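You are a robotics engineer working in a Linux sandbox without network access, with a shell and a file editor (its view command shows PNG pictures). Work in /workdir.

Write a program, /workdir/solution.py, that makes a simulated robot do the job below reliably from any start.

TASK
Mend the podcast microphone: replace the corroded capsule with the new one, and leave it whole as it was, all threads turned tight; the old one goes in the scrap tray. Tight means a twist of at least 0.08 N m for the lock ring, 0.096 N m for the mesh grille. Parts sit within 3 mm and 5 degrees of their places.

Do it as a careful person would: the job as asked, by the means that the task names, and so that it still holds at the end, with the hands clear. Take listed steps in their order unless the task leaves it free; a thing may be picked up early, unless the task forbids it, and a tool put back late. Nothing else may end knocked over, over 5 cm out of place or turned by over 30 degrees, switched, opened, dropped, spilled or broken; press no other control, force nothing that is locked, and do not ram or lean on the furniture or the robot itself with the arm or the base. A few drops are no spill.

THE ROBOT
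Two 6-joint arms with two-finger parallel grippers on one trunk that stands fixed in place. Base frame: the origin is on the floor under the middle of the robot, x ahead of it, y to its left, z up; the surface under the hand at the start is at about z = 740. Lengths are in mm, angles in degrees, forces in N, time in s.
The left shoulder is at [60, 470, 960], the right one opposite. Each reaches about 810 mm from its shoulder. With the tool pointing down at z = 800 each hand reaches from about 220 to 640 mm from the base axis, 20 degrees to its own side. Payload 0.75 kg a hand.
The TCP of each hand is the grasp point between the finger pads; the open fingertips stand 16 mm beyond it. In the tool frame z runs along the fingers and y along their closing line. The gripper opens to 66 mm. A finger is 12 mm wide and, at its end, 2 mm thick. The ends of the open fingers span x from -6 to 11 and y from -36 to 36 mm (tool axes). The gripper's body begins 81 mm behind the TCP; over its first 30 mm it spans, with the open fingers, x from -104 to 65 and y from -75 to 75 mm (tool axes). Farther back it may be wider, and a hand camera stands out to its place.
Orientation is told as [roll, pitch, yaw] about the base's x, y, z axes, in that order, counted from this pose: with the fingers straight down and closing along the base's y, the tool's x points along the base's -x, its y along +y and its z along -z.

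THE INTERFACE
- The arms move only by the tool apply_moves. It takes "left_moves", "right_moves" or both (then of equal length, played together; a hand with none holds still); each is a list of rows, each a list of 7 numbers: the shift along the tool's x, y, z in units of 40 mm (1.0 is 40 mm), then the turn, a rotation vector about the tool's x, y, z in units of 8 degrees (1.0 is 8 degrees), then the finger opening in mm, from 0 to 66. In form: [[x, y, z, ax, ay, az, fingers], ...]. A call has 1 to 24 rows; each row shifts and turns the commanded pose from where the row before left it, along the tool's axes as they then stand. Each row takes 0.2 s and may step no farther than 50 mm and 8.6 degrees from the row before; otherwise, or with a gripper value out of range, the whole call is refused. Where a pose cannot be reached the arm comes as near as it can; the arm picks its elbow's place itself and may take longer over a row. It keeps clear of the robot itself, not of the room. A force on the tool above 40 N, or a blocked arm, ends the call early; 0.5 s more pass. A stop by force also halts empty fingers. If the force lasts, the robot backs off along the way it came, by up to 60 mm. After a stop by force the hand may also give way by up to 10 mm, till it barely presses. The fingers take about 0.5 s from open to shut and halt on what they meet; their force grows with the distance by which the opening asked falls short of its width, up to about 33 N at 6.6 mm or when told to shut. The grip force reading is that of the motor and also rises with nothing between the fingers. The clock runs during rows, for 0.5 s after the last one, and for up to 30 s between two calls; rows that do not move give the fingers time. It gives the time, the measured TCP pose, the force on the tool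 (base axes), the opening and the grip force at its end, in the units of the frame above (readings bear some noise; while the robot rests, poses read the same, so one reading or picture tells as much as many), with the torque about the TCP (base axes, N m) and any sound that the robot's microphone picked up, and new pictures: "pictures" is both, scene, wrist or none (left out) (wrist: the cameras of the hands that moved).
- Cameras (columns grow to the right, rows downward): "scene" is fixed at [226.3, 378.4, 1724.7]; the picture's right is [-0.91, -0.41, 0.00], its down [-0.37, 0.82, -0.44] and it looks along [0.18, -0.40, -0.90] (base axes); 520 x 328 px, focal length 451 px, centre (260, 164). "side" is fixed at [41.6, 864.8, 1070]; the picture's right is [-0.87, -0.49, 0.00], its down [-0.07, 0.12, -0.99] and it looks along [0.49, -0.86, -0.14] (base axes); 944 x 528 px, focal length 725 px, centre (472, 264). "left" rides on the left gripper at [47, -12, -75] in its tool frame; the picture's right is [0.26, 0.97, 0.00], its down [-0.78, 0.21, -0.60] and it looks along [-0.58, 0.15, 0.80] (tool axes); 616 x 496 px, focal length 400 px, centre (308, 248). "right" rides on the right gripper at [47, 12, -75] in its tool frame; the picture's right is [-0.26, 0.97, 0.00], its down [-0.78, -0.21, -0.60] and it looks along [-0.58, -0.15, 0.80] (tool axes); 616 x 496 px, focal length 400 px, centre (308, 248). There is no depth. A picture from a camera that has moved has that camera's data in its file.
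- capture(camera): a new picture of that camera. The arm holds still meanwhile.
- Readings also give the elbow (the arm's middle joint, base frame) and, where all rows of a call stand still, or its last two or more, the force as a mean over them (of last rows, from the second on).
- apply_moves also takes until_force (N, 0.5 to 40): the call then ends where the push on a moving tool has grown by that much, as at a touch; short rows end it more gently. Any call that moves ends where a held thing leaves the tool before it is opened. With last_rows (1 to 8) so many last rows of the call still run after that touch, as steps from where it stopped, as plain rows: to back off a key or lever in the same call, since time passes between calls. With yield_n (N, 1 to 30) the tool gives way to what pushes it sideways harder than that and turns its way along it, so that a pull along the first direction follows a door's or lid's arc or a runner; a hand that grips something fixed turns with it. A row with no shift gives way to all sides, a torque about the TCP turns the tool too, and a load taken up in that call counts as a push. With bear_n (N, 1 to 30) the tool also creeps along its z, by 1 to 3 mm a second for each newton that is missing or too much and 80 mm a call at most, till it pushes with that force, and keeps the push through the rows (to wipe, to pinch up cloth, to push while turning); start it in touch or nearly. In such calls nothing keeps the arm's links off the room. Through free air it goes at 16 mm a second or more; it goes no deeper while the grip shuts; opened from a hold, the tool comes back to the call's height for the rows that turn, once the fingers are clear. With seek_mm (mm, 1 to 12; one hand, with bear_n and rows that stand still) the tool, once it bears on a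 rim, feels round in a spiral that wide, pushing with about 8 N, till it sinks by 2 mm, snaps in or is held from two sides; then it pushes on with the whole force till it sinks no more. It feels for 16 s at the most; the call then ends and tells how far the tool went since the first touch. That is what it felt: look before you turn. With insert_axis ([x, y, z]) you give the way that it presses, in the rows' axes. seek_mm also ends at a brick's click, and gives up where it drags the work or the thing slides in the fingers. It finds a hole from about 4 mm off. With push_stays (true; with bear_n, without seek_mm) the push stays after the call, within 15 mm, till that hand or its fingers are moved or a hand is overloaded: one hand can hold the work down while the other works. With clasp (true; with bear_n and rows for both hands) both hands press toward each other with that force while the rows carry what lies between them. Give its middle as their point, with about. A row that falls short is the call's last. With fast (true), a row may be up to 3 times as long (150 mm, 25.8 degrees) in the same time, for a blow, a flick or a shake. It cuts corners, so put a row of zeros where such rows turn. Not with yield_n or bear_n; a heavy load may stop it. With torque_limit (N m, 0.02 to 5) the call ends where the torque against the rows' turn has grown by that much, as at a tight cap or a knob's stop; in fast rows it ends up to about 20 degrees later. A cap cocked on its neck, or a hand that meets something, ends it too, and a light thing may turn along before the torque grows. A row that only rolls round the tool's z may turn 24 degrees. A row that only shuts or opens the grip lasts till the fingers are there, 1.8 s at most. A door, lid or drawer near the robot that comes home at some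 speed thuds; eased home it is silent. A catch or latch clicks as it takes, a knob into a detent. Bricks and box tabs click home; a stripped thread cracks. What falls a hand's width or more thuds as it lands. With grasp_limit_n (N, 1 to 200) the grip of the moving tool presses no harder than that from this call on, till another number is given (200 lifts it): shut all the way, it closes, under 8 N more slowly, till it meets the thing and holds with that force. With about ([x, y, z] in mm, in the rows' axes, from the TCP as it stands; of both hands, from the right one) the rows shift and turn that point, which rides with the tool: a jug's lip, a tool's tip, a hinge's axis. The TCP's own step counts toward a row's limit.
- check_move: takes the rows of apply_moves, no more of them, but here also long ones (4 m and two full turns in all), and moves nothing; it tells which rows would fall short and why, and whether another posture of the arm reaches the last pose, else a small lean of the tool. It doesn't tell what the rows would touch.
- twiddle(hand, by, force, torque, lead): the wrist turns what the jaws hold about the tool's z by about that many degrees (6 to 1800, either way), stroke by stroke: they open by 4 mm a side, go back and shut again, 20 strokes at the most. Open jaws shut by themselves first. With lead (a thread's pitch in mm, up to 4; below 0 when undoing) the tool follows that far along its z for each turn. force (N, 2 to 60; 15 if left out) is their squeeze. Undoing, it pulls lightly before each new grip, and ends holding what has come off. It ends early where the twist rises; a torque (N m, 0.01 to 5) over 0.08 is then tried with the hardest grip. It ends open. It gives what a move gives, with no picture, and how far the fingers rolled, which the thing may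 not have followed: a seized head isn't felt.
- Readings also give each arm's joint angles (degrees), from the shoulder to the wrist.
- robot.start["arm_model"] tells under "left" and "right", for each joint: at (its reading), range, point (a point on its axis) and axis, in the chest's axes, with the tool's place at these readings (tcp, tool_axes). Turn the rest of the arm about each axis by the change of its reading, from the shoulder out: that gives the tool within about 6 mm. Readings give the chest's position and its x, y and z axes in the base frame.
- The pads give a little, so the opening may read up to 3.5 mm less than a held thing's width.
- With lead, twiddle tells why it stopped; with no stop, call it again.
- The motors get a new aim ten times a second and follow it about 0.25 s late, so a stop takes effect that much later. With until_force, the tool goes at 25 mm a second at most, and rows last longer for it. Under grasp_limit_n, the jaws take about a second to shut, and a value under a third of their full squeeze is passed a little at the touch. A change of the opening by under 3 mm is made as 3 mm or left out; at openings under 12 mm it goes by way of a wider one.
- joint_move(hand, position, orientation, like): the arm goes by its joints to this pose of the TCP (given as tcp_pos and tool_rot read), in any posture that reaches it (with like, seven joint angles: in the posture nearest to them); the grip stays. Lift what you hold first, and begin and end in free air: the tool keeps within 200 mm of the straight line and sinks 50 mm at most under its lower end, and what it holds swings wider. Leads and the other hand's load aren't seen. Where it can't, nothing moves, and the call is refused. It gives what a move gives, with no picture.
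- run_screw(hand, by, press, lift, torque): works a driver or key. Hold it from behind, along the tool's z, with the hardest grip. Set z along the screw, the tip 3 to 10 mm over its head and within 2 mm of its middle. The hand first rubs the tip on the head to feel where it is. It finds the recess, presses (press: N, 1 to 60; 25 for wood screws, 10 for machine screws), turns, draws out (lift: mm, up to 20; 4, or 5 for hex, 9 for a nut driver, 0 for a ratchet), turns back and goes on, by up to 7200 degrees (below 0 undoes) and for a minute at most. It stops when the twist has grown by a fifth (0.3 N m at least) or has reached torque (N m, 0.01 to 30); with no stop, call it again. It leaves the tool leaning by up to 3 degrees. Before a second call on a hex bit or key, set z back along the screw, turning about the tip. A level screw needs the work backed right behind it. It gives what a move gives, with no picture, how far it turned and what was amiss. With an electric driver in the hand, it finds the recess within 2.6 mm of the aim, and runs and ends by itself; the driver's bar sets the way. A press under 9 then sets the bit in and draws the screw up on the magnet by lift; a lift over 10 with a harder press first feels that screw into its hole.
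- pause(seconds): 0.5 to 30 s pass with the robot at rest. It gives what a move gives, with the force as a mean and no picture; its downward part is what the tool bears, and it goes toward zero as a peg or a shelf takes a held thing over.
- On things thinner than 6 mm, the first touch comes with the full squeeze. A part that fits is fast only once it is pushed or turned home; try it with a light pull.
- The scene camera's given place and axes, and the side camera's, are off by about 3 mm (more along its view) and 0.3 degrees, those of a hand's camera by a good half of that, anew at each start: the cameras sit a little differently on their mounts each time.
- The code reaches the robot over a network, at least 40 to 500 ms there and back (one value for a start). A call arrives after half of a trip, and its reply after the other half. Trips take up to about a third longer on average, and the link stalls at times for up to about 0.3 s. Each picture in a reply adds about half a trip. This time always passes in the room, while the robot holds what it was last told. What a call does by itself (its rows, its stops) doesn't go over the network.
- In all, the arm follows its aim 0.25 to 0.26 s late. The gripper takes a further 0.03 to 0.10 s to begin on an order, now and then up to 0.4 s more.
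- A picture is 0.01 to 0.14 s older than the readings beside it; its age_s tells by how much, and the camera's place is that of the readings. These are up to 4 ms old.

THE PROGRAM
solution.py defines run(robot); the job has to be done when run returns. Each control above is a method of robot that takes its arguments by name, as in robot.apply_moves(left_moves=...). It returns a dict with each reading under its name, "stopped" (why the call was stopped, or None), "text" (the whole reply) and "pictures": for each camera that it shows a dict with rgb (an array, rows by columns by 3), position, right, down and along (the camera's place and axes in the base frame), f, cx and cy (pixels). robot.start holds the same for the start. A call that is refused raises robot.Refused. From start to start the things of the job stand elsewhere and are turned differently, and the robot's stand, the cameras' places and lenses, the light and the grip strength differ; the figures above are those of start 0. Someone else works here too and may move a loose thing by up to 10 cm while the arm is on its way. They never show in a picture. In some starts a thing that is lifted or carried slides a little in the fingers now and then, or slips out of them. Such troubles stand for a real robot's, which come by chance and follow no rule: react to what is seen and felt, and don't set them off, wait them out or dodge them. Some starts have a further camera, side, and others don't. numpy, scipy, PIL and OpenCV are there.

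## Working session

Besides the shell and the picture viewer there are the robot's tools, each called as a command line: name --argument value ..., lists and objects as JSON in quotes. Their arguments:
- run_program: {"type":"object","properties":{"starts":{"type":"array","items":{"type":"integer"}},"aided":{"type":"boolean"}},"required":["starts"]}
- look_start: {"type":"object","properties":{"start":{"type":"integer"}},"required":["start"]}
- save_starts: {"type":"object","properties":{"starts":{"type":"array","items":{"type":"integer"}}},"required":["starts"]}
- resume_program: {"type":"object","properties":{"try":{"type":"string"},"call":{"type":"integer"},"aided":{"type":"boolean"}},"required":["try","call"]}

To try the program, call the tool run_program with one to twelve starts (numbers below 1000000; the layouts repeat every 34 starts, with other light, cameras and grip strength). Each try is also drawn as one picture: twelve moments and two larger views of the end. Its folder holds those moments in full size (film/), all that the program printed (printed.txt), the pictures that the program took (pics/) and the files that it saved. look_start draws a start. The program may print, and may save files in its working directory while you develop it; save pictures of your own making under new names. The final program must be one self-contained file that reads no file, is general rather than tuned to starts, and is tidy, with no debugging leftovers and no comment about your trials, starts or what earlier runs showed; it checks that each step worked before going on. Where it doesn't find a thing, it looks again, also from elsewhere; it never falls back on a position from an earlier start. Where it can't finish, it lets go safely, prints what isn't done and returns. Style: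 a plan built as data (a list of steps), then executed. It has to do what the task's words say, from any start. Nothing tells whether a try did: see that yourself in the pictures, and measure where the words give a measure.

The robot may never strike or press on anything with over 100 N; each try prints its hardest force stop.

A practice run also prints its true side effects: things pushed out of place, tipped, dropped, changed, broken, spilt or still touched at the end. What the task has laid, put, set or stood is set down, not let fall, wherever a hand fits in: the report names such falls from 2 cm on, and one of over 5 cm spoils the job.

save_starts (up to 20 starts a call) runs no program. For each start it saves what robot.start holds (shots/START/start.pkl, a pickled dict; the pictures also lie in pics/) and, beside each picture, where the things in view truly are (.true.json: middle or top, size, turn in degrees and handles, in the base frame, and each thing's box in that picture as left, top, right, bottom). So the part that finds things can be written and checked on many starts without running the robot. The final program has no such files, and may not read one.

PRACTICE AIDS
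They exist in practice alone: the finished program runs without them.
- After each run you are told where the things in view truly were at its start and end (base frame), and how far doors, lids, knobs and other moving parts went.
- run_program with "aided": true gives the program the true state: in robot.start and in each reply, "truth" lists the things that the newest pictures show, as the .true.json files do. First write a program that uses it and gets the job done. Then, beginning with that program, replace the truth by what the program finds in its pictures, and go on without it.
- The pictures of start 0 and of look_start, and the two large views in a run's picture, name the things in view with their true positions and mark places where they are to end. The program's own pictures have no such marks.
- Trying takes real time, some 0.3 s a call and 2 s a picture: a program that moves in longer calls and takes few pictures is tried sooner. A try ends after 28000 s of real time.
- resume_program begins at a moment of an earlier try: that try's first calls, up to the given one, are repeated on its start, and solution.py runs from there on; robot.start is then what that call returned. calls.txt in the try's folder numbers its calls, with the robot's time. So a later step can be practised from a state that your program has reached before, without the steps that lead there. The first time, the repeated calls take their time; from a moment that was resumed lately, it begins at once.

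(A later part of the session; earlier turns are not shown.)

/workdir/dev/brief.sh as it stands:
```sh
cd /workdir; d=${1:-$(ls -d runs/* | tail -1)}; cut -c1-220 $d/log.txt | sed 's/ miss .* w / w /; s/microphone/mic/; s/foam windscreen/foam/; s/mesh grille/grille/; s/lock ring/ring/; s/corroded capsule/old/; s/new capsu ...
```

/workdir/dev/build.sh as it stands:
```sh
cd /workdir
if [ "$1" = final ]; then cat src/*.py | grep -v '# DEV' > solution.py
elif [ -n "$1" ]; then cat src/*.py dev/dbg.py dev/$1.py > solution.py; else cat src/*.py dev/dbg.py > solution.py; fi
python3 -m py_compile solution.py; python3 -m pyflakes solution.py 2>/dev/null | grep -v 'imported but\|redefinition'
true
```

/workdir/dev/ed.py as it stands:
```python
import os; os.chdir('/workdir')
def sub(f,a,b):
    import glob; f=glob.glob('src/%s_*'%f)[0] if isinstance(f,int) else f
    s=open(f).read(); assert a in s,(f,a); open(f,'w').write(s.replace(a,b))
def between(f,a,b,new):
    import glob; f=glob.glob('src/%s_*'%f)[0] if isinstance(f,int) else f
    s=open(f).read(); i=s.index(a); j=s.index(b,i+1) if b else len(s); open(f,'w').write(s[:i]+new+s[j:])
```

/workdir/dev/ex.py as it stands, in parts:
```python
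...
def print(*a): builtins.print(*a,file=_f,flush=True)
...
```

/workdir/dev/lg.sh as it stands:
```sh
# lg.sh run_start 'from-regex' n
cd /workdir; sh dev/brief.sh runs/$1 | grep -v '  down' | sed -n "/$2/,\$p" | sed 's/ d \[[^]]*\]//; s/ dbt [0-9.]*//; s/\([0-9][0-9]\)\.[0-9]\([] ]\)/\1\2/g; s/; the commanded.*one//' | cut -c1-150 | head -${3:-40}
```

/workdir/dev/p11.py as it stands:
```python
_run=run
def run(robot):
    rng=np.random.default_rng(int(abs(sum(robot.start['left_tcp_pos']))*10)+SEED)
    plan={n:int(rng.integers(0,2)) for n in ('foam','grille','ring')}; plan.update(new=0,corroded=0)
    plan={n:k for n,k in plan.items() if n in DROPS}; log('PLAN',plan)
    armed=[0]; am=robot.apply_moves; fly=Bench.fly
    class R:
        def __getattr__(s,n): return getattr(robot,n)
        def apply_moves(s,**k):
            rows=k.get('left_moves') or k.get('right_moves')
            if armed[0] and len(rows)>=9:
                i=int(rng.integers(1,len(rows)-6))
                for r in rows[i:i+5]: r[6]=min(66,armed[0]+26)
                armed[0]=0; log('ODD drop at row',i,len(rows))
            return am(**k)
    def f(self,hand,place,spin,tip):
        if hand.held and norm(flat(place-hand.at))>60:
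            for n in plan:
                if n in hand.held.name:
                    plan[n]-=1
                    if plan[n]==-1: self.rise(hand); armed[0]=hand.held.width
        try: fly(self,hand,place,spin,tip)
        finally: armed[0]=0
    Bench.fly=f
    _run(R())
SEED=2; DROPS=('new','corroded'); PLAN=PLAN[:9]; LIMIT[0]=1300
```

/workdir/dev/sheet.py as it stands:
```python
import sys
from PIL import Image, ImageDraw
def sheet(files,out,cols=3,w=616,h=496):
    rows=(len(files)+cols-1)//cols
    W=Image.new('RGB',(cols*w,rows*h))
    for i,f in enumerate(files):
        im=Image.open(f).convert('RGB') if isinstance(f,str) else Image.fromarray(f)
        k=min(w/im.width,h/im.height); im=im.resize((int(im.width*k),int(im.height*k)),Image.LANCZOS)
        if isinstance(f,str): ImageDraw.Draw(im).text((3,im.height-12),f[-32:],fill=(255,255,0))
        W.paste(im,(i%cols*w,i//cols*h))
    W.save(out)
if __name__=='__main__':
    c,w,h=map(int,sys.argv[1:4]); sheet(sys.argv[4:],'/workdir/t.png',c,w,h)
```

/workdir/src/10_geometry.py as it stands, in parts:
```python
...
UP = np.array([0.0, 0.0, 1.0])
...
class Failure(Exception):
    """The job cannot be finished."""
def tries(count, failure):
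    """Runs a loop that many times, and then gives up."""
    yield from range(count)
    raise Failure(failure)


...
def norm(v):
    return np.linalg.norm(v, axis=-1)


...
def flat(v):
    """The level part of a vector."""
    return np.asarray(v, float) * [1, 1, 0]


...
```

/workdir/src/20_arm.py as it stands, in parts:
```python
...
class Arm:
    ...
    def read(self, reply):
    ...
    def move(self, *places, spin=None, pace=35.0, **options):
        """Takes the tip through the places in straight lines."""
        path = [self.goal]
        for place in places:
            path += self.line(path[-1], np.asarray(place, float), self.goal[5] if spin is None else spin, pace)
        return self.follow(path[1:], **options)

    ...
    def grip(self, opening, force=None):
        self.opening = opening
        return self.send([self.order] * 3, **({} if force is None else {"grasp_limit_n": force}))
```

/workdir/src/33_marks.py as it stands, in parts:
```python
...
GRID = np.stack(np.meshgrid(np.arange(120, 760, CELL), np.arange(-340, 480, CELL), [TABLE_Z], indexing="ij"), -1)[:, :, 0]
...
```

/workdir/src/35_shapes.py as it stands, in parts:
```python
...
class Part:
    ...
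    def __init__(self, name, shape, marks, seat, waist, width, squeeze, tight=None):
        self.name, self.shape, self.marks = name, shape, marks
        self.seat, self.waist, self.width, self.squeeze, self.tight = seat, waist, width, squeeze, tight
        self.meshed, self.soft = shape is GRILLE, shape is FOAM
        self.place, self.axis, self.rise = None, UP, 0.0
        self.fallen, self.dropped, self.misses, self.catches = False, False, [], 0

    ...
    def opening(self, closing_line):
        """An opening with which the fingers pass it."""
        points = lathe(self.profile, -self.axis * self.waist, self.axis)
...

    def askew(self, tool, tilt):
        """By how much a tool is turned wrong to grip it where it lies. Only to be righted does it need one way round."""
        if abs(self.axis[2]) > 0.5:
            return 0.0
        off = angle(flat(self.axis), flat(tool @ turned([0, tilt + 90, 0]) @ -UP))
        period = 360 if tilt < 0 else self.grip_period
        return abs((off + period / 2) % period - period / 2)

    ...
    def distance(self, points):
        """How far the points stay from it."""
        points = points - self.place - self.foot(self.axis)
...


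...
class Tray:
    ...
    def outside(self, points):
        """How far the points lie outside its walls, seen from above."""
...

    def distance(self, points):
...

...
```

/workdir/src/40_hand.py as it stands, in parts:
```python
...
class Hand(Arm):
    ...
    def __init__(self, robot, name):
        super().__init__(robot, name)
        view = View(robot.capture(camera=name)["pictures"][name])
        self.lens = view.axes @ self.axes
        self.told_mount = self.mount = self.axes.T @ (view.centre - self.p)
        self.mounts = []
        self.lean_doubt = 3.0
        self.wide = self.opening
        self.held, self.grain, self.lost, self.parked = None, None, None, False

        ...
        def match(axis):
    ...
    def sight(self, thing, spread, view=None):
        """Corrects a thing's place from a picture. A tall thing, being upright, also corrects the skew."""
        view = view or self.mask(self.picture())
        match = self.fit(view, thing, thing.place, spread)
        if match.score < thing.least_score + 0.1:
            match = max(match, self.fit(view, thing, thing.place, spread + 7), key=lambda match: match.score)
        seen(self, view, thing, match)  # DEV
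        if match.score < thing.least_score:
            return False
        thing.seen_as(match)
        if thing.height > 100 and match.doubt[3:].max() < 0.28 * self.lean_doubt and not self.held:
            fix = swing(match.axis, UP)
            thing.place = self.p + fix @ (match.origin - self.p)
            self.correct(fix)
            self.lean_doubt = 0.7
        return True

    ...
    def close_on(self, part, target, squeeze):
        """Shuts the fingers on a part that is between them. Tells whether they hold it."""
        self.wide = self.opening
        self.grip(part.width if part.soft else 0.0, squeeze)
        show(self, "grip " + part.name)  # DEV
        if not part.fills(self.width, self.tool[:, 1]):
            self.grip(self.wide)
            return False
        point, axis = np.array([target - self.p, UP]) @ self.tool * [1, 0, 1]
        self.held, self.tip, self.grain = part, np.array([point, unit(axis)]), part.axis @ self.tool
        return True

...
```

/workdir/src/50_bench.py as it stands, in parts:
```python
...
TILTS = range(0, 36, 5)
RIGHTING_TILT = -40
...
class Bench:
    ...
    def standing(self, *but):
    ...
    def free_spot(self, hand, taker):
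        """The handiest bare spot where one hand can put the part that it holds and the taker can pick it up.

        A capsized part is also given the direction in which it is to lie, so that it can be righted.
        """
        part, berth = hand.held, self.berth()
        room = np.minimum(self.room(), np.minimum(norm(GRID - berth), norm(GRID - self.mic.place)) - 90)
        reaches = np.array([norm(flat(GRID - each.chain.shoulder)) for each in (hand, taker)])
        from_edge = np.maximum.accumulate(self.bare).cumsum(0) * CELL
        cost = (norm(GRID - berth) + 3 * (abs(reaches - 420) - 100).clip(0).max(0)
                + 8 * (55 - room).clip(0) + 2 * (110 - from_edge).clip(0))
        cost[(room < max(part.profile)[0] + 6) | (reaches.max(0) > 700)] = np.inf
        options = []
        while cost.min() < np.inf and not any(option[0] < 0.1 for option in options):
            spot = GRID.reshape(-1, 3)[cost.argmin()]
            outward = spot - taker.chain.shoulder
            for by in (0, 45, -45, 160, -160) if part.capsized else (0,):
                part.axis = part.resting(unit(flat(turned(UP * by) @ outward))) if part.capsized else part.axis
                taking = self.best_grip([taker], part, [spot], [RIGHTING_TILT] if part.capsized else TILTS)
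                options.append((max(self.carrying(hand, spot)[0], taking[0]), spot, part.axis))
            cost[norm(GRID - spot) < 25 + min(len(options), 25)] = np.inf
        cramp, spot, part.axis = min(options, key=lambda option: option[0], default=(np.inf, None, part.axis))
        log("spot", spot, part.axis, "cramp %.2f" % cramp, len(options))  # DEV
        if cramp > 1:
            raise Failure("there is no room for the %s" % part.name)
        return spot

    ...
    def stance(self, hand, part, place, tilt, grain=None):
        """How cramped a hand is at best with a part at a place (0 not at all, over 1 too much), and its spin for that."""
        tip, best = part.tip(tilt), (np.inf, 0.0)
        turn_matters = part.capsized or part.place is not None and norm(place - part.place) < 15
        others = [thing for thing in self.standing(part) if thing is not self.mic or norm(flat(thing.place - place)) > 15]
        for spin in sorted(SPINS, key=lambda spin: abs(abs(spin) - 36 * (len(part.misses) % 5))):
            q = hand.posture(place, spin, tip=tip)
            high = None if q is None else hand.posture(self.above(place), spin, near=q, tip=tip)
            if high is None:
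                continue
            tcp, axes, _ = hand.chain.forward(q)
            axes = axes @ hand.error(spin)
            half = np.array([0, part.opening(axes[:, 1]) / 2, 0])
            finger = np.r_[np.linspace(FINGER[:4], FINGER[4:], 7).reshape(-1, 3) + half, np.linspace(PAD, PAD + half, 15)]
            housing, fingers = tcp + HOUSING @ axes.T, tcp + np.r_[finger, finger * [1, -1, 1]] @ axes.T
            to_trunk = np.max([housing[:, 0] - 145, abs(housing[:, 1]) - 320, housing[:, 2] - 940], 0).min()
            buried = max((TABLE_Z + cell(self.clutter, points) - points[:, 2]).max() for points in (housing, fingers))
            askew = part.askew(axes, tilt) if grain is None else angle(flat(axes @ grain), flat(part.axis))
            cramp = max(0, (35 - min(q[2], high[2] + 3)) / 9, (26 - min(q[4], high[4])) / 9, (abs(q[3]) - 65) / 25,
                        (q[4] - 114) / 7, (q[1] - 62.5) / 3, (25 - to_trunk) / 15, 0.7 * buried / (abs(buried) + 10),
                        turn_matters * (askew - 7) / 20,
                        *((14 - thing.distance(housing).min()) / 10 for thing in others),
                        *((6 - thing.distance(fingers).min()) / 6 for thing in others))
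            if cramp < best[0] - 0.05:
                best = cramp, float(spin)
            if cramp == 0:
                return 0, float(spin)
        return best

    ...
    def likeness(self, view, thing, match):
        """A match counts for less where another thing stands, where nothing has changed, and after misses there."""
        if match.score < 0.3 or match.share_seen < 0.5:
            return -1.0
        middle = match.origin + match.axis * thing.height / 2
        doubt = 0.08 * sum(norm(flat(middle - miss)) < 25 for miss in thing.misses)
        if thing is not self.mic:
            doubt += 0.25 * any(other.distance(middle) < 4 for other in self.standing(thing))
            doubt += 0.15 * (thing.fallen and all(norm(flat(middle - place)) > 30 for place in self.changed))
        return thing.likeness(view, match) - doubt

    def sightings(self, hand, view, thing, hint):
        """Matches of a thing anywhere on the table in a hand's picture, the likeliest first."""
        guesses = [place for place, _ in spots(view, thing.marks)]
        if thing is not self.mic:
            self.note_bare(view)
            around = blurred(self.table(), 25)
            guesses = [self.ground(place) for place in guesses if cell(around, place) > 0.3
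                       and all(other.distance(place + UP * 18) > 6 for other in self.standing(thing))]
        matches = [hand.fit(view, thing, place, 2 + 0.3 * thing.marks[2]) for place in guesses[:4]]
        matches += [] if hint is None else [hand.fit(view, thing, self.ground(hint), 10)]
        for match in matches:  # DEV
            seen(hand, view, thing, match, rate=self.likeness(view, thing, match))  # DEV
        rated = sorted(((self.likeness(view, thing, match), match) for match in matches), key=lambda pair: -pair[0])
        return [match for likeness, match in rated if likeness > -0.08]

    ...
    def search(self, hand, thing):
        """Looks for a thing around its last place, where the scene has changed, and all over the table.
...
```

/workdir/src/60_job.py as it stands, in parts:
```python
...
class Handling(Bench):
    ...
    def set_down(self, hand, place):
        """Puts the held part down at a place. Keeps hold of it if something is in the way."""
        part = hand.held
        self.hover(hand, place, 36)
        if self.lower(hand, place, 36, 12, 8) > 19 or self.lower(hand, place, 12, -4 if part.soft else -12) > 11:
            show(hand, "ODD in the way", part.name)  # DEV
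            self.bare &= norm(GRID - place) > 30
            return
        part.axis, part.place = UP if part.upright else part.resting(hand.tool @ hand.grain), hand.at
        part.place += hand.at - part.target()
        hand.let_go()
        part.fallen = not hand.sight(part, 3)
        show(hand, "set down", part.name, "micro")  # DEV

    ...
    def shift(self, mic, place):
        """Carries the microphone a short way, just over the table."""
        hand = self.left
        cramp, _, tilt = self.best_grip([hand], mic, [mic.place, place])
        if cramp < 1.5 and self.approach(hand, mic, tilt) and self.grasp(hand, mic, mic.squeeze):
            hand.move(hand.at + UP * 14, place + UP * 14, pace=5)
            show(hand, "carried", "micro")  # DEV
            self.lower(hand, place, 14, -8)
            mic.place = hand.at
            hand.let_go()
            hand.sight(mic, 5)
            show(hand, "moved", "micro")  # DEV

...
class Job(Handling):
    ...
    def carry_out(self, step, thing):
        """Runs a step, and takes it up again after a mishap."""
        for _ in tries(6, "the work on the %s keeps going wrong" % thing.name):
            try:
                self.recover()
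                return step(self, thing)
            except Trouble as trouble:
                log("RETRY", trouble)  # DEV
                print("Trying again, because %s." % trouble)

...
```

```bash
cd /workdir && cp -r src src_v3 && python3 - <<'E'
exec(open('/workdir/dev/ed.py').read())
sub(40,"""        self.wide = self.opening
        self.grip(part.width if part.soft else 0.0, squeeze)""","""        opening = self.opening
        self.grip(part.width if part.soft else 0.0, squeeze)""")
sub(40,"""            self.grip(self.wide)
            return False
""","""            self.grip(opening)
            return False
        self.wide = min(opening, self.width + 20)
""")
sub(40,"""        if match.score < thing.least_score:
            return False""","""        if match.score < thing.least_score * (0.72 if thing.dropped else 1):
            return False""")
sub(50,"half = np.array([0, part.opening(axes[:, 1]) / 2, 0])","half = np.array([0, hand.wide if hand.held is part else part.opening(axes[:, 1]), 0]) / 2")
sub(50,"""                        turn_matters * (askew - 7) / 20,""","""                        turn_matters * (askew - 7) / 20,""")
sub(35,"""        return abs((off + period / 2) % period - period / 2)""","""        return abs((off + period / 2) % period - period / 2) + 12 * (45 < off < 135)""")
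sub(50,"""            doubt += 0.25 * any(other.distance(middle) < 4 for other in self.standing(thing))
            doubt += 0.15 * (thing.fallen and all(norm(flat(middle - place)) > 30 for place in self.changed))""",
"""            doubt += 0.25 * any(other.distance(middle) < 4 for other in self.standing(thing, self.tray))
            if thing.fallen and self.tray.outside(middle) > 20:
                doubt += 0.15 * all(norm(flat(middle - place)) > 30 for place in self.changed)""")
sub(50,"all(other.distance(place + UP * 18) > 6 for other in self.standing(thing))]","all(other.distance(place + UP * 18) > 6 for other in self.standing(thing, self.tray))]")
sub(50,"""        options = []
        while""","""        options, tilts = [], [RIGHTING_TILT] if part.capsized and hand.tilt < 45 else TILTS
        while""")
sub(50,"(0, 45, -45, 160, -160)","(0, 45, -45, 150, -150)")
sub(50,"[spot], [RIGHTING_TILT] if part.capsized else TILTS)","[spot], tilts)")
sub(50,"""        if cramp > 1:
            raise Failure("there is no room""","""        if cramp > 3:
            raise Failure("there is no room""")
sub(35,"self.fallen, self.dropped, self.misses, self.catches = False, False, [], 0","self.fallen, self.dropped, self.misses, self.catches, self.balks = False, False, [], 0, 0")
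sub(60,"""            self.bare &= norm(GRID - place) > 30
            return
""","""            self.bare &= norm(GRID - place) > 30
            part.balks += 1
            if part.balks % 3:
                return
""")
sub(60,'''"""Puts the held part down at a place. Keeps hold of it if something is in the way."""''','''"""Puts the held part down at a place.

        If it is held up early, something is in the way and the hand keeps hold of it. If that happens
        at three places, it is the part itself that hangs lower than it seems.
        """''')
sub(60,"""            hand.move(hand.at + UP * 14, place + UP * 14, pace=5)""","""            self.bare |= mic.distance(GRID) < 12
            hand.move(hand.at + UP * 14, place + UP * 14, pace=5)""")
sub(60,'tries(6, "the work','tries(10, "the work')
E
grep -n "def ed\|def sub\|def between" -A6 dev/ed.py | head -30; sh dev/build.sh
```

```text
2:def sub(f,a,b):
3-    import glob; f=glob.glob('src/%s_*'%f)[0] if isinstance(f,int) else f
4-    s=open(f).read(); assert a in s,(f,a); open(f,'w').write(s.replace(a,b))
5:def between(f,a,b,new):
6-    import glob; f=glob.glob('src/%s_*'%f)[0] if isinstance(f,int) else f
7-    s=open(f).read(); i=s.index(a); j=s.index(b,i+1) if b else len(s); open(f,'w').write(s[:i]+new+s[j:])
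```

```bash
cd /workdir && sed -i 's/LIMIT\[0\]=1300/LIMIT[0]=1500/' dev/p11.py && sh dev/build.sh p11
```

```text
(no output)
```

run_program --starts '[3,30,38,39,46,48,49,50]' --aided true

```text
start 3: the program ran to its end; ended at 1059 s after 497 calls; force stops 0; side effects: none; picture: runs/045_start3/film.png
truly, at the start (base frame, mm): podcast microphone middle [528.0, 119.0, 796.0], turned -100.0 degrees; new capsule middle [292.0, -166.0, 755.0], turned -122.0 degrees; foam windscreen middle [528.0, 119.0, 876.0], turned -100.0 degrees; mesh grille middle [528.0, 119.0, 864.0], turned -100.0 degrees; scrap tray top [343.0, 6.0, 744.0], turned 100.0 degrees; capsule holder middle [362.0, -90.0, 746.0], turned 90.0 degrees; scrap tray middle [343.0, 6.0, 753.0], turned 100.0 degrees; black keycap middle [362.0, 406.0, 745.0], turned -84.0 degrees; orange keycap middle [422.0, 406.0, 745.0], turned -99.0 degrees
truly, at the end (base frame, mm): podcast microphone middle [499.0, 143.0, 796.0], turned -100.0 degrees; new capsule middle [499.0, 143.0, 859.0], turned -97.0 degrees; foam windscreen middle [368.0, 202.0, 769.0], turned -108.0 degrees; lock ring middle [558.0, 313.0, 747.0], turned 119.0 degrees; mesh grille middle [474.0, 287.0, 769.0], turned 104.0 degrees; corroded capsule middle [331.0, 0.0, 756.0], turned 40.0 degrees; scrap tray top [323.0, 1.0, 744.0], turned 110.0 degrees; leaflet middle [714.0, 88.0, 873.0], turned -89.0 degrees; scrap tray middle [323.0, 1.0, 753.0], turned 110.0 degrees; jog wheel middle [542.0, 400.0, 748.0], turned 90.0 degrees; capsule holder middle [362.0, -90.0, 746.0], turned 90.0 degrees; red plug middle [408.0, -515.0, 745.0], turned 90.0 degrees; orange keycap middle [422.0, 406.0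, 745.0], turned -99.0 degrees; red plug middle [408.0, -475.0, 745.0], turned 90.0 degrees; black keycap middle [362.0, 406.0, 745.0], turned -84.0 degrees; green keycap middle [482.0, 458.0, 745.0], turned -90.0 degrees
Trying again, because the corroded capsule has slipped from the fingers.
Trying again, because the new capsule has slipped from the fingers.
The microphone is mended.

start 30: the program ran to its end; ended at 1150 s after 555 calls; force stops 0; side effects: none; picture: runs/045_start30/film.png
truly, at the start (base frame, mm): podcast microphone middle [481.0, 92.0, 796.0], turned -62.0 degrees; new capsule middle [327.0, -14.0, 755.0], turned -88.0 degrees; foam windscreen middle [481.0, 92.0, 876.0], turned -62.0 degrees; mesh grille middle [481.0, 92.0, 864.0], turned -62.0 degrees; scrap tray top [430.0, -188.0, 744.0], turned 24.0 degrees; capsule holder middle [412.0, -90.0, 746.0], turned 90.0 degrees; scrap tray middle [430.0, -188.0, 753.0], turned 24.0 degrees; black keycap middle [412.0, 406.0, 745.0], turned -84.0 degrees
truly, at the end (base frame, mm): podcast microphone middle [464.0, 108.0, 796.0], turned -63.0 degrees; new capsule middle [464.0, 108.0, 859.0], turned -135.0 degrees; foam windscreen middle [407.0, 240.0, 769.0], turned -54.0 degrees; mesh grille middle [527.0, 240.0, 769.0], turned 145.0 degrees; corroded capsule middle [435.0, -184.0, 759.0], turned -96.0 degrees; scrap tray top [430.0, -188.0, 744.0], turned 24.0 degrees; capsule holder middle [412.0, -90.0, 746.0], turned 90.0 degrees; leaflet middle [721.0, 118.0, 873.0], turned -104.0 degrees; scrap tray middle [430.0, -188.0, 753.0], turned 24.0 degrees; red plug middle [458.0, -515.0, 745.0], turned 90.0 degrees; orange keycap middle [472.0, 406.0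, 745.0], turned -99.0 degrees; red plug middle [458.0, -475.0, 745.0], turned 90.0 degrees; jog wheel middle [592.0, 400.0, 748.0], turned 90.0 degrees; blue keycap middle [472.0, 458.0, 745.0], turned -84.0 degrees; green keycap middle [532.0, 458.0, 745.0], turned -90.0 degrees; red patch lead middle [574.0, -495.0, 742.0]
Trying again, because the corroded capsule has slipped from the fingers.
Trying again, because the new capsule has slipped from the fingers.
The microphone is mended.

start 38: the program ran to its end; ended at 848 s after 481 calls; force stops 0; side effects: none; picture: runs/045_start38/film.png
truly, at the start (base frame, mm): podcast microphone middle [436.0, 84.0, 796.0], turned -51.0 degrees; new capsule middle [292.0, -167.0, 755.0], turned 125.0 degrees; foam windscreen middle [436.0, 84.0, 876.0], turned -51.0 degrees; mesh grille middle [436.0, 84.0, 864.0], turned -51.0 degrees; scrap tray top [446.0, -71.0, 744.0], turned 79.0 degrees; capsule holder middle [362.0, -90.0, 746.0], turned 90.0 degrees; scrap tray middle [446.0, -71.0, 753.0], turned 79.0 degrees; black keycap middle [362.0, 406.0, 745.0], turned -84.0 degrees; orange keycap middle [422.0, 406.0, 745.0], turned -99.0 degrees; purple keycap middle [362.0, 458.0, 745.0], turned -92.0 degrees; jog wheel middle [542.0, 400.0, 748.0], turned 90.0 degrees; blue keycap middle [422.0, 458.0, 745.0], turned -84.0 degrees; green keycap middle [482.0, 458.0, 745.0], turned -90.0 degrees; red keycap middle [362.0, 510.0, 745.0], turned -94.0 degrees; white keycap middle [422.0, 510.0, 745.0], turned -99.0 degrees; yellow keycap middle [482.0, 510.0, 745.0], turned -92.0 degrees
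truly, at the end (base frame, mm): podcast microphone middle [436.0, 84.0, 796.0], turned -51.0 degrees; new capsule middle [436.0, 84.0, 859.0], turned 163.0 degrees; foam windscreen middle [460.0, 225.0, 769.0], turned -36.0 degrees; lock ring middle [308.0, 11.0, 747.0], turned 110.0 degrees; mesh grille middle [366.0, 207.0, 769.0], turned 131.0 degrees; corroded capsule middle [442.0, -71.0, 759.0], turned -26.0 degrees; scrap tray top [447.0, -73.0, 744.0], turned 78.0 degrees; scrap tray middle [447.0, -73.0, 753.0], turned 78.0 degrees; capsule holder middle [362.0, -90.0, 746.0], turned 90.0 degrees; red plug middle [408.0, -515.0, 745.0], turned 90.0 degrees; red plug middle [408.0, -475.0, 745.0], turned 90.0 degrees; leaflet middle [772.0, 34.0, 873.0], turned -102.0 degrees; orange keycap middle [422.0, 406.0, 745.0], turned -99.0 degrees; jog wheel middle [542.0, 400.0, 748.0], turned 90.0 degrees; black keycap middle [362.0, 406.0, 745.0], turned -84.0 degrees; red patch lead middle [524.0, -495.0, 742.0]
Trying again, because the corroded capsule has slipped from the fingers.
Trying again, because the new capsule has slipped from the fingers.
The microphone is mended.

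start 39: the program ran to its end; ended at 654 s after 366 calls; force stops 0; side effects: none; picture: runs/045_start39/film.png
truly, at the start (base frame, mm): podcast microphone middle [524.0, 120.0, 796.0], turned -134.0 degrees; new capsule middle [299.0, -7.0, 755.0], turned 160.0 degrees; foam windscreen middle [524.0, 120.0, 876.0], turned -134.0 degrees; mesh grille middle [524.0, 120.0, 864.0], turned -134.0 degrees; scrap tray top [491.0, -82.0, 744.0], turned -126.0 degrees; capsule holder middle [362.0, -90.0, 746.0], turned 90.0 degrees; scrap tray middle [491.0, -82.0, 753.0], turned -126.0 degrees; black keycap middle [362.0, 406.0, 745.0], turned -84.0 degrees; orange keycap middle [422.0, 406.0, 745.0], turned -99.0 degrees; purple keycap middle [362.0, 458.0, 745.0], turned -92.0 degrees; blue keycap middle [422.0, 458.0, 745.0], turned -84.0 degrees
truly, at the end (base frame, mm): podcast microphone middle [492.0, 145.0, 796.0], turned -136.0 degrees; new capsule middle [613.0, -9.0, 752.0], turned 26.0 degrees; foam windscreen middle [360.0, 80.0, 769.0], turned -158.0 degrees; lock ring middle [530.0, 284.0, 747.0], turned 78.0 degrees; mesh grille middle [372.0, 227.0, 769.0], turned 35.0 degrees; corroded capsule middle [499.0, -81.0, 759.0], turned -8.0 degrees; scrap tray top [491.0, -82.0, 744.0], turned -126.0 degrees; red keycap middle [362.0, 510.0, 745.0], turned -94.0 degrees; purple keycap middle [362.0, 458.0, 745.0], turned -92.0 degrees; white keycap middle [422.0, 510.0, 745.0], turned -99.0 degrees; red plug middle [408.0, -515.0, 745.0], turned 90.0 degrees; keypad case middle [462.0, 660.0, 757.0], turned -90.0 degrees; red plug middle [408.0, -475.0, 745.0], turned 90.0 degrees; blue keycap middle [422.0, 458.0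, 745.0], turned -84.0 degrees; black keycap middle [362.0, 406.0, 745.0], turned -84.0 degrees; yellow keycap middle [482.0, 510.0, 745.0], turned -92.0 degrees
Trying again, because the corroded capsule has slipped from the fingers.
Trying again, because the new capsule has slipped from the fingers.
Stopped, because no hand gets at the new capsule. Not done: put the new capsule in.

start 46: the program ran to its end; ended at 636 s after 388 calls; force stops 0; side effects: none; picture: runs/045_start46/film.png
truly, at the start (base frame, mm): podcast microphone middle [401.0, 90.0, 796.0], turned -122.0 degrees; new capsule middle [361.0, -161.0, 755.0], turned 68.0 degrees; foam windscreen middle [401.0, 90.0, 876.0], turned -122.0 degrees; mesh grille middle [401.0, 90.0, 864.0], turned -122.0 degrees; scrap tray top [457.0, -106.0, 744.0], turned 177.0 degrees; capsule holder middle [362.0, -90.0, 746.0], turned 90.0 degrees; scrap tray middle [457.0, -106.0, 753.0], turned 177.0 degrees; black keycap middle [362.0, 406.0, 745.0], turned -84.0 degrees; orange keycap middle [422.0, 406.0, 745.0], turned -99.0 degrees; purple keycap middle [362.0, 458.0, 745.0], turned -92.0 degrees; leaflet middle [713.0, 111.0, 873.0], turned -81.0 degrees
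truly, at the end (base frame, mm): podcast microphone middle [400.0, 89.0, 796.0], turned -124.0 degrees; new capsule middle [400.0, 89.0, 859.0], turned 15.0 degrees; foam windscreen middle [471.0, 216.0, 769.0], turned -107.0 degrees; lock ring middle [412.0, 280.0, 747.0], turned 91.0 degrees; mesh grille middle [347.0, 225.0, 769.0], turned 78.0 degrees; corroded capsule middle [464.0, -111.0, 759.0], turned -165.0 degrees; scrap tray top [457.0, -106.0, 744.0], turned 177.0 degrees; capsule holder middle [362.0, -90.0, 746.0], turned 90.0 degrees; scrap tray middle [457.0, -106.0, 753.0], turned 177.0 degrees; red plug middle [408.0, -515.0, 745.0], turned 90.0 degrees; leaflet middle [713.0, 111.0, 873.0], turned -81.0 degrees; red plug middle [408.0, -475.0, 745.0], turned 90.0 degrees; black keycap middle [362.0, 406.0, 745.0], turned -84.0 degrees; jog wheel middle [542.0, 400.0, 748.0], turned 90.0 degrees; red patch lead middle [524.0, -495.0, 742.0]; purple keycap middle [362.0, 458.0, 745.0], turned -92.0 degrees
Trying again, because the corroded capsule has slipped from the fingers.
Trying again, because the new capsule has slipped from the fingers.
The microphone is mended.

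start 48: the program ran to its end; ended at 679 s after 414 calls; force stops 0; side effects: mic capsule old was dropped, not set down; picture: runs/045_start48/film.png
truly, at the start (base frame, mm): podcast microphone middle [453.0, 207.0, 796.0], turned -91.0 degrees; new capsule middle [343.0, 126.0, 755.0], turned 4.0 degrees; foam windscreen middle [453.0, 207.0, 876.0], turned -91.0 degrees; mesh grille middle [453.0, 207.0, 864.0], turned -91.0 degrees; scrap tray top [552.0, 30.0, 744.0], turned -90.0 degrees; capsule holder middle [412.0, 60.0, 746.0], turned 90.0 degrees; scrap tray middle [552.0, 30.0, 753.0], turned -90.0 degrees; black keycap middle [412.0, 556.0, 745.0], turned -84.0 degrees; orange keycap middle [472.0, 556.0, 745.0], turned -99.0 degrees; purple keycap middle [412.0, 608.0, 745.0], turned -92.0 degrees
truly, at the end (base frame, mm): podcast microphone middle [454.0, 200.0, 796.0], turned -83.0 degrees; new capsule middle [454.0, 200.0, 859.0], turned 174.0 degrees; foam windscreen middle [377.0, 327.0, 769.0], turned -80.0 degrees; mesh grille middle [533.0, 326.0, 769.0], turned 109.0 degrees; corroded capsule middle [558.0, 26.0, 759.0], turned -110.0 degrees; scrap tray top [552.0, 29.0, 744.0], turned -90.0 degrees; capsule holder middle [411.0, 57.0, 746.0], turned 90.0 degrees; scrap tray middle [552.0, 29.0, 753.0], turned -90.0 degrees; leaflet middle [749.0, 174.0, 873.0], turned -97.0 degrees; orange keycap middle [472.0, 556.0, 745.0], turned -99.0 degrees; red plug middle [458.0, -365.0, 745.0], turned 90.0 degrees; jog wheel middle [592.0, 550.0, 748.0], turned 90.0 degrees; red plug middle [458.0, -325.0, 745.0], turned 90.0 degrees; blue keycap middle [472.0, 608.0, 745.0], turned -84.0 degrees; purple keycap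 middle [412.0, 608.0, 745.0], turned -92.0 degrees; green keycap middle [532.0, 608.0, 745.0], turned -90.0 degrees
Trying again, because the corroded capsule has slipped from the fingers.
Trying again, because the new capsule has slipped from the fingers.
The microphone is mended.

start 49: the program ran to its end; ended at 972 s after 387 calls; force stops 0; side effects: mic capsule old on the floor; mic capsule old was dropped, not set down; picture: runs/045_start49/film.png
truly, at the start (base frame, mm): podcast microphone middle [352.0, 32.0, 796.0], turned -142.0 degrees; new capsule middle [394.0, -81.0, 755.0], turned 22.0 degrees; foam windscreen middle [352.0, 32.0, 876.0], turned -142.0 degrees; mesh grille middle [352.0, 32.0, 864.0], turned -142.0 degrees; scrap tray top [529.0, -51.0, 744.0], turned 46.0 degrees; capsule holder middle [362.0, -140.0, 746.0], turned 90.0 degrees; black keycap middle [362.0, 356.0, 745.0], turned -84.0 degrees; scrap tray middle [529.0, -51.0, 753.0], turned 46.0 degrees; orange keycap middle [422.0, 356.0, 745.0], turned -99.0 degrees; purple keycap middle [362.0, 408.0, 745.0], turned -92.0 degrees; blue keycap middle [422.0, 408.0, 745.0], turned -84.0 degrees
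truly, at the end (base frame, mm): podcast microphone middle [352.0, 31.0, 796.0], turned -142.0 degrees; new capsule middle [394.0, -81.0, 755.0], turned 22.0 degrees; foam windscreen middle [447.0, 143.0, 769.0], turned -126.0 degrees; lock ring middle [407.0, 221.0, 747.0], turned 69.0 degrees; mesh grille middle [334.0, 174.0, 769.0], turned 54.0 degrees; scrap tray top [529.0, -51.0, 744.0], turned 46.0 degrees; red plug middle [408.0, -565.0, 745.0], turned 90.0 degrees; red plug middle [408.0, -525.0, 745.0], turned 90.0 degrees; red keycap middle [362.0, 460.0, 745.0], turned -94.0 degrees; keypad case middle [462.0, 610.0, 757.0], turned -90.0 degrees; white keycap middle [422.0, 460.0, 745.0], turned -99.0 degrees; purple keycap middle [362.0, 408.0, 745.0], turned -92.0 degrees; blue keycap middle [422.0, 408.0, 745.0], turned -84.0 degrees; yellow keycap middle [482.0, 460.0, 745.0], turned -92.0 degrees; red patch lead middle [524.0, -545.0, 742.0]; black keycap middle [362.0, 356.0, 745.0], turned -84.0 degrees
Trying again, because the corroded capsule has slipped from the fingers.
Stopped, because the corroded capsule is nowhere to be seen. Not done: put the corroded capsule in the scrap tray; put the new capsule in.

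start 50: the program ran to its end; ended at 643 s after 380 calls; force stops 0; side effects: mic capsule is still touched; picture: runs/045_start50/film.png
truly, at the start (base frame, mm): podcast microphone middle [477.0, 94.0, 796.0], turned -130.0 degrees; new capsule middle [362.0, 72.0, 755.0], turned 24.0 degrees; foam windscreen middle [477.0, 94.0, 876.0], turned -130.0 degrees; mesh grille middle [477.0, 94.0, 864.0], turned -130.0 degrees; scrap tray top [502.0, -70.0, 744.0], turned -90.0 degrees; capsule holder middle [362.0, -40.0, 746.0], turned 90.0 degrees; scrap tray middle [502.0, -70.0, 753.0], turned -90.0 degrees; black keycap middle [362.0, 456.0, 745.0], turned -84.0 degrees; orange keycap middle [422.0, 456.0, 745.0], turned -99.0 degrees; purple keycap middle [362.0, 508.0, 745.0], turned -92.0 degrees; blue keycap middle [422.0, 508.0, 745.0], turned -84.0 degrees; jog wheel middle [542.0, 450.0, 748.0], turned 90.0 degrees; green keycap middle [482.0, 508.0, 745.0], turned -90.0 degrees; red keycap middle [362.0, 560.0, 745.0], turned -94.0 degrees; white keycap middle [422.0, 560.0, 745.0], turned -99.0 degrees; leaflet middle [746.0, 66.0, 873.0], turned -84.0 degrees
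truly, at the end (base frame, mm): podcast microphone middle [462.0, 105.0, 796.0], turned -129.0 degrees; new capsule middle [432.0, 311.0, 875.0], turned 106.0 degrees; foam windscreen middle [333.0, 165.0, 769.0], turned -37.0 degrees; lock ring middle [482.0, 250.0, 747.0], turned 79.0 degrees; mesh grille middle [395.0, 235.0, 769.0], turned 71.0 degrees; corroded capsule middle [509.0, -66.0, 756.0], turned -46.0 degrees; scrap tray top [501.0, -70.0, 744.0], turned -90.0 degrees; orange keycap middle [422.0, 456.0, 745.0], turned -99.0 degrees; jog wheel middle [542.0, 450.0, 748.0], turned 90.0 degrees; black keycap middle [362.0, 456.0, 745.0], turned -84.0 degrees; blue keycap middle [422.0, 508.0, 745.0], turned -84.0 degrees; green keycap middle [482.0, 508.0, 745.0], turned -90.0 degrees; purple keycap middle [362.0, 508.0, 745.0], turned -92.0 degrees; white keycap middle [422.0, 560.0, 745.0], turned -99.0 degrees; yellow keycap middle [482.0, 560.0, 745.0], turned -92.0 degrees; red keycap middle [362.0, 560.0, 745.0], turned -94.0 degrees
Trying again, because the corroded capsule has slipped from the fingers.
Trying again, because the new capsule has slipped from the fingers.
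Trying again, because the left hand does not reach [432. 314. 867.].
Trying again, because the left hand does not reach [432. 314. 867.].
Trying again, because the left hand does not reach [432. 314. 867.].
Trying again, because the left hand does not reach [432. 314. 867.].
Trying again, because the left hand does not reach [432. 314. 867.].
Trying again, because the left hand does not reach [432. 314. 867.].
Trying again, because the left hand does not reach [432. 314. 867.].
Trying again, because the left hand does not reach [432. 314. 867.].
Trying again, because the left hand does not reach [432. 314. 867.].
The hands are not clear, because the left hand does not reach [432. 314. 867.].
Stopped, because the work on the new capsule keeps going wrong. Not done: put the new capsule in.
```

```bash
cd /workdir; sh dev/lg.sh 045_start50 'put the new' 600 | grep -v 'like -' | head -28; echo; sh dev/lg.sh 045_start48 'put the old' 600 | grep -v 'like -' | head -40; echo;  sh dev/lg.sh 045_start39 'put the new' 600 | grep -v 'like -' | tail -6
```

```text
== put the new in t442
way new left 0 cramp 0.00
  #49 see new [362 75 742] score 0.75
  #50 see new [362 76 742] score 0.87
grip new t522 at [363 75 742] w 18  
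  #51 hold new [4.9 0.1 30] [-0.4 0.1] score 0.86
ODD drop at row 2 9
RETRY the new has slipped from the fingers
SLIPPED t530 at [462 111 862] w 0.0  heard: thud T micro 462 105 796 y-129 t0 | new 332 53 752 y-176 t98
  #52 see mic [462 107 740] score 0.93
  changes [490. 212.] [322.  52.] [544.  92.] [496. -46.] [ 514. -120.] [526. -16.] [340.   0.] 7
  #59 see new [339 55 721] score 0.61 ax [0.9 0.3 -0.1] like 0.06
  #63 see new [340 56 719] score 0.71 ax [0.9 0.4 -0.1] like 0.16
  #64 see new [343 58 719] score 0.75 ax [0.9 0.4 -0.1] like 0.20
FELL [328 52 740] [0.9 0.4 -0.1] T new 332 53 752 y-176 t98
way new left 0 cramp 0.00
  #65 see new [346 61 721] score 0.76 ax [0.9 0.4 -0.1]
  #66 see new [346 61 721] score 0.83 ax [0.9 0.4 -0.1]
grip new t576 at [340 58 742] w 19  
spot [432 314 740] [0.9 -0.4 -0.1] cramp 0.09 30
  #67 see new [444 311 719] score 0.81 ax [1.0 -0.2 -0.1]
set down t606 at [437 312 740] w 38  T new 430 311 752 y113 t98 | micro 462 105 796 y-129 t0
way new left -40 cramp 0.00
  #68 see new [444 305 722] score 0.72 ax [1.0 -0.2 -0.1]
  #69 see new [445 306 722] score 0.75 ax [1.0 -0.2 -0.1]
grip new t638 at [440 308 749] w 19  
  #70 hold new [21 0.1 25] [-48 0.1] score 0.74
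ODD slid 0.7 deg 5.7 mm t642 at [420 314 886] w 19  T new 432 311 875 y106 t97

== put the old in the scrap tray t338
  tray [556 24 740] [0.0 0.0 90] 0.94
way old left 30 cramp 0.00
  #36 see mic [452 195 742] score 0.77
  #37 see mic [451 195 742] score 0.83
grip old t368 at [452 194 846] w 18  
lift stays 0.54 comes 0.25 t371 at [452 194 859] w 18  T micro 454 200 796 y-83 t0 | old 455 199 872 y-82 t1
ODD drop at row 7 16
RETRY the old has slipped from the fingers
SLIPPED t380 at [553 23 779] w 0.0  heard: thud T micro 454 200 796 y-83 t0 | old 552 42 759 y-109 t0
  #38 see mic [454 196 741] score 0.89
  changes [554.  46.] [542. 206.] [574. -18.] [346. 354.] 4
  #40 see old [551 38 743] score 0.86 like 0.31
  #44 see old [550 38 744] score 0.86 like 0.31
  #45 see old [551 37 744] score 0.84 like 0.29
FELL [551 37 744] [0.0 0.0 1.0] T old 552 42 759 y-109 t0
  tray [556 24 740] [0.0 0.0 90] 0.81
way old left 25 cramp 0.00
  #46 see old [549 38 746] score 0.85
  #47 see old [549 38 746] score 0.88
grip old t437 at [549 36 748] w 18  
  #48 hold old [12 0.3 29] [-25 -0.1] score 0.81
  #49 hold old [12 0.3 29] [-25 -0.2] score 0.81
  #50 see old [556 22 747] score 0.92
set down t454 at [556 21 746] w 38  T old 558 26 759 y-110 t0 | micro 454 200 796 y-83 t0
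  tray [556 24 740] [0.0 0.0 90] 0.79
== put the new in t460
way new left 0 cramp 0.00
  #51 see new [341 119 735] score 0.55
  #52 see new [340 120 740] score 0.75
grip new t479 at [338 120 740] w 18  
  #53 hold new [2.2 0.2 30] [0.4 -0.0] score 0.72
ODD drop at row 2 10
RETRY the new has slipped from the fingers
SLIPPED t489 at [454 197 864] w 0.0  heard: thud T micro 454 200 796 y-83 t0 | new 420 94 752 y-75 t98
  #54 see mic [454 196 741] score 0.89
  changes [338. 128.] [420.  90.] [576. -16.] [542. 206.] [558.  48.] [348. 356.] 6
  #61 see new [432 95 719] score 0.69 ax [0.9 0.4 -0.1] like 0.14
FELL [419 89 740] [0.9 0.4 -0.1] T new 420 94 752 y-75 t98
way new left 0 cramp 0.00

  changes [298.   2.] [626.  -4.] [496. -60.] [350. 120.] [336. 216.] [318.  66.] [520.  74.] 7
  #81 see new [610 3.8 717] score 0.70 ax [-0.5 0.9 -0.1] like 0.25
  #85 see new [610 4.5 718] score 0.69 ax [-0.4 0.9 -0.1] like 0.24
  #86 see new [607 3.8 718] score 0.72 ax [-0.4 0.9 -0.1] like 0.27
FELL [613 -9.9 739] [-0.4 0.9 -0.1] T new 613 -9 752 y26 t98
TROUBLE no hand gets at the new
```

```bash
cd /workdir && sh dev/lg.sh 045_start50 '#70 hold' 6;  sh dev/lg.sh 045_start48 'look over' 200 | grep -v ' see \| hold ' | head -40
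```

```text
  #70 hold new [21 0.1 25] [-48 0.1] score 0.74
ODD slid 0.7 deg 5.7 mm t642 at [420 314 886] w 19  T new 432 311 875 y106 t97
spot [432 314 740] [0.0 0.0 1.0] cramp 0.00 7
RETRY the left hand does not reach [432. 314. 867.]
spot [432 314 740] [0.0 0.0 1.0] cramp 0.00 7
RETRY the left hand does not reach [432. 314. 867.]
== look over the bench t0
align left [-0.8 1.1 -1.5] [46 -12 -75] 2
align left [-0.3 1.0 -0.4] [46 -12 -75] 4
  tray [558 32 740] [0.0 0.0 90] 0.91
== pull off the foam t35
way foam left 0 cramp 0.00
grip foam t45 at [451 203 846] w 53  
lift stays 1.00 comes 0.42 t48 at [451 203 858] w 53  T micro 453 207 796 y-91 t0 | foam 453 206 888 y-90 t1
spot [374 326 740] [0.0 0.0 1.0] cramp 0.00 1
set down t72 at [377 323 738] w 65  T foam 377 327 769 y-80 t0 | micro 453 207 796 y-91 t0
== bring the mic within reach t72
== unscrew the grille t72
grip grille t92 at [451 203 835] w 39  
undone t102 at [452 202 834] w 56  T micro 453 207 796 y-91 t0 | grille 453 207 865 y-134 t0
grip grille t110 at [451 203 835] w 39  
undone t120 at [452 202 835] w 55  T micro 453 207 796 y-91 t0 | grille 453 207 866 y-176 t0
grip grille t127 at [451 203 836] w 39  
undone t137 at [452 202 836] w 55  T micro 453 207 796 y-91 t0 | grille 453 207 867 y141 t0
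grip grille t146 at [451 203 836] w 39  
undone t156 at [452 202 837] w 55  T micro 453 207 796 y-91 t0 | grille 453 206 867 y98 t0
== set the grille aside t156
way grille left 0 cramp 0.00
grip grille t176 at [453 202 838] w 40  
lift stays 0.99 comes 0.51 t179 at [452 202 849] w 40  T micro 453 207 796 y-91 t0 | grille 454 206 878 y98 t0
spot [530 326 740] [0.0 0.0 1.0] cramp 0.00 1
set down t202 at [533 323 740] w 55  T grille 533 326 769 y109 t0 | micro 453 207 796 y-91 t0
== unscrew the ring t202
grip ring t215 at [451 202 846] w 31  
undone t224 at [451 202 846] w 47  T micro 453 207 796 y-90 t0 | ring 453 207 853 y-132 t0
grip ring t243 at [455 202 848] w 32  
undone t252 at [452 195 845] w 47  T micro 454 200 796 y-83 t0 | ring 454 200 854 y-164 t0
grip ring t270 at [452 196 848] w 32  
undone t280 at [452 196 847] w 47  T micro 454 200 796 y-83 t0 | ring 454 200 855 y154 t0
grip ring t289 at [452 196 848] w 31  
undone t298 at [453 195 848] w 47  T micro 454 200 796 y-83 t0 | ring 454 200 855 y110 t0
== set the ring aside t298
way ring left 0 cramp 0.00
grip ring t313 at [453 195 848] w 32  
lift stays 1.00 comes 0.34 t315 at [454 194 862] w 32  T micro 454 200 796 y-83 t0 | ring 455 198 869 y109 t0
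spot [458 366 740] [0.0 0.0 1.0] cramp 0.00 1
```

```bash
cd /workdir && sed -n '/unscrew the lock/,/t280/p' runs/045_start48/log.txt | cut -c1-200;  cd runs/045_start48; python3 ../../dev/sheet.py 4 300 300 $(sed -n '/unscrew the lock/,/t280/p' log.txt | grep ' see ' | sed 's/ *#\([0-9]*\) .*/\1/' | head -8 | xargs printf 'm%03d.jpg ')
```

```text
== unscrew the lock ring t202
  #26 see microphone [452.1 202.9 740.3] d [-0.4 -0.5 -0.2 -0.0 -0.1] score 0.89 dbt 0.09
  #27 see microphone [451.1 202.8 740.8] d [-0.9 -0.1 0.5 0.1 -0.3] score 0.89 dbt 0.09
grip lock ring t215 at [451.7 202.8 846.0] miss [-0.3 -0.0 -1.3] spin -160 F [-1.3 0.4 -0.2] tw 0.02 w 31.4  
undone t224 at [451.9 202.8 846.3] miss [-0.2 -0.2 0.5] spin 158 F [-4.7 3.4 -1.5] tw -0.01 w 47.2  T micro 453 207 796 y-90 t0 | lock ring 453 207 853 y-132 t0
  #28 see microphone [451.5 202.7 740.6] d [0.4 -0.1 -0.2 -0.1 -0.1] score 0.89 dbt 0.09
grip lock ring t243 at [455.0 202.2 848.5] miss [3.5 -0.6 2.0] spin -160 F [1.2 0.5 -1.1] tw -0.03 w 32.0  
undone t252 at [452.7 195.8 845.8] miss [0.0 -0.3 0.2] spin 158 F [-0.2 -0.8 -0.1] tw 0.07 w 47.2  T micro 454 200 796 y-83 t0 | lock ring 454 200 854 y-164 t0
  #29 see microphone [452.8 196.4 740.5] d [1.3 -6.3 -0.1 -0.0 0.4] score 0.90 dbt 0.09
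  #30 see microphone [452.4 196.5 740.6] d [-0.4 0.1 -0.0 0.0 -0.4] score 0.89 dbt 0.09
grip lock ring t270 at [452.4 196.6 848.5] miss [-0.0 0.1 0.2] spin -160 F [-1.9 1.2 0.0] tw -0.02 w 32.0  
undone t280 at [452.8 196.1 847.7] miss [-0.1 -0.0 0.3] spin 158 F [-0.4 -0.1 -1.3] tw 0.05 w 47.2  T micro 454 200 796 y-83 t0 | lock ring 454 200 855 y154 t0
```

View /workdir/t.png

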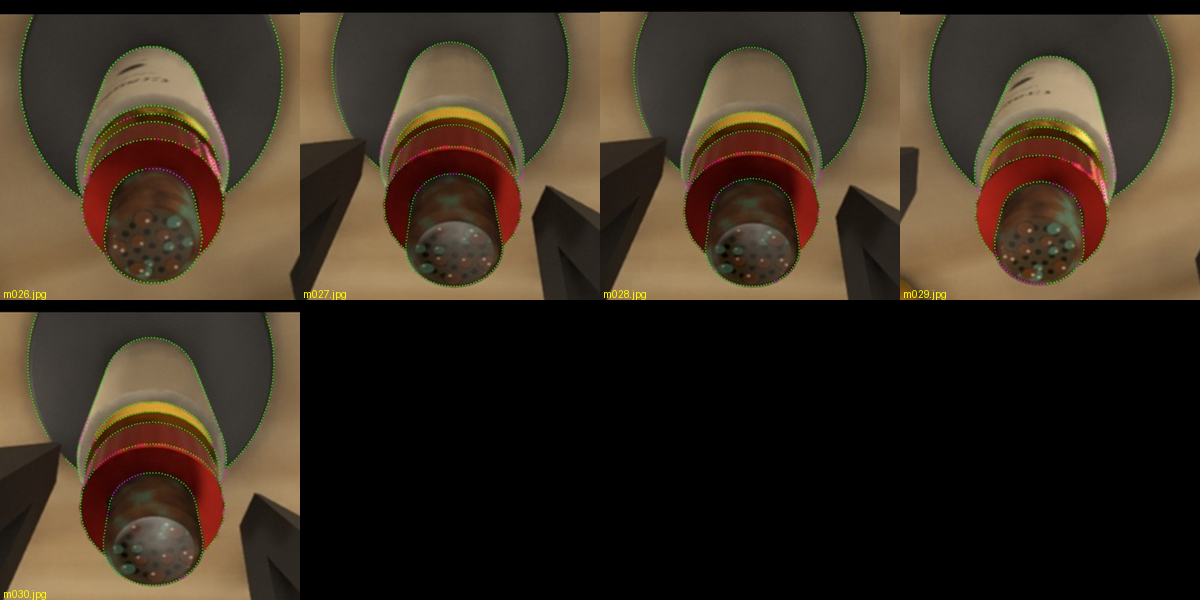

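```bash
cd /workdir && awk '$0 ~ /22[0-9]|23[0-9]|24[0-3]/' runs/045_start48/calls.txt | sed -n 1,4p | cut -c1-200; ls runs/045_start48 | grep -v '^[mc][0-9]'; cat runs/04[0-5]_*/log.txt runs/036_*/log.txt | grep '^grip' | python3 -c "
import sys,re,numpy as np
M=[]
for l in sys.stdin:
    m=re.search(r'miss \[(.*?)\]',l); M.append([float(x) for x in m.group(1).split()])
M=np.array(M); d=np.hypot(M[:,0],M[:,1]); print(len(d),np.percentile(d,[50,90,97,99,100]),(d>2).sum(),(d>3).sum())
"
```

```text
141 221.3 s apply_moves
142 222.5 s apply_moves
143 223.3 s apply_moves
144 224.5 s apply_moves
calls.txt
film
film.png
log.txt
pics
printed.txt
solution.py
1077 [0.60827625 1.45602198 2.2819288  3.37394623 5.96824932] 52 16
```

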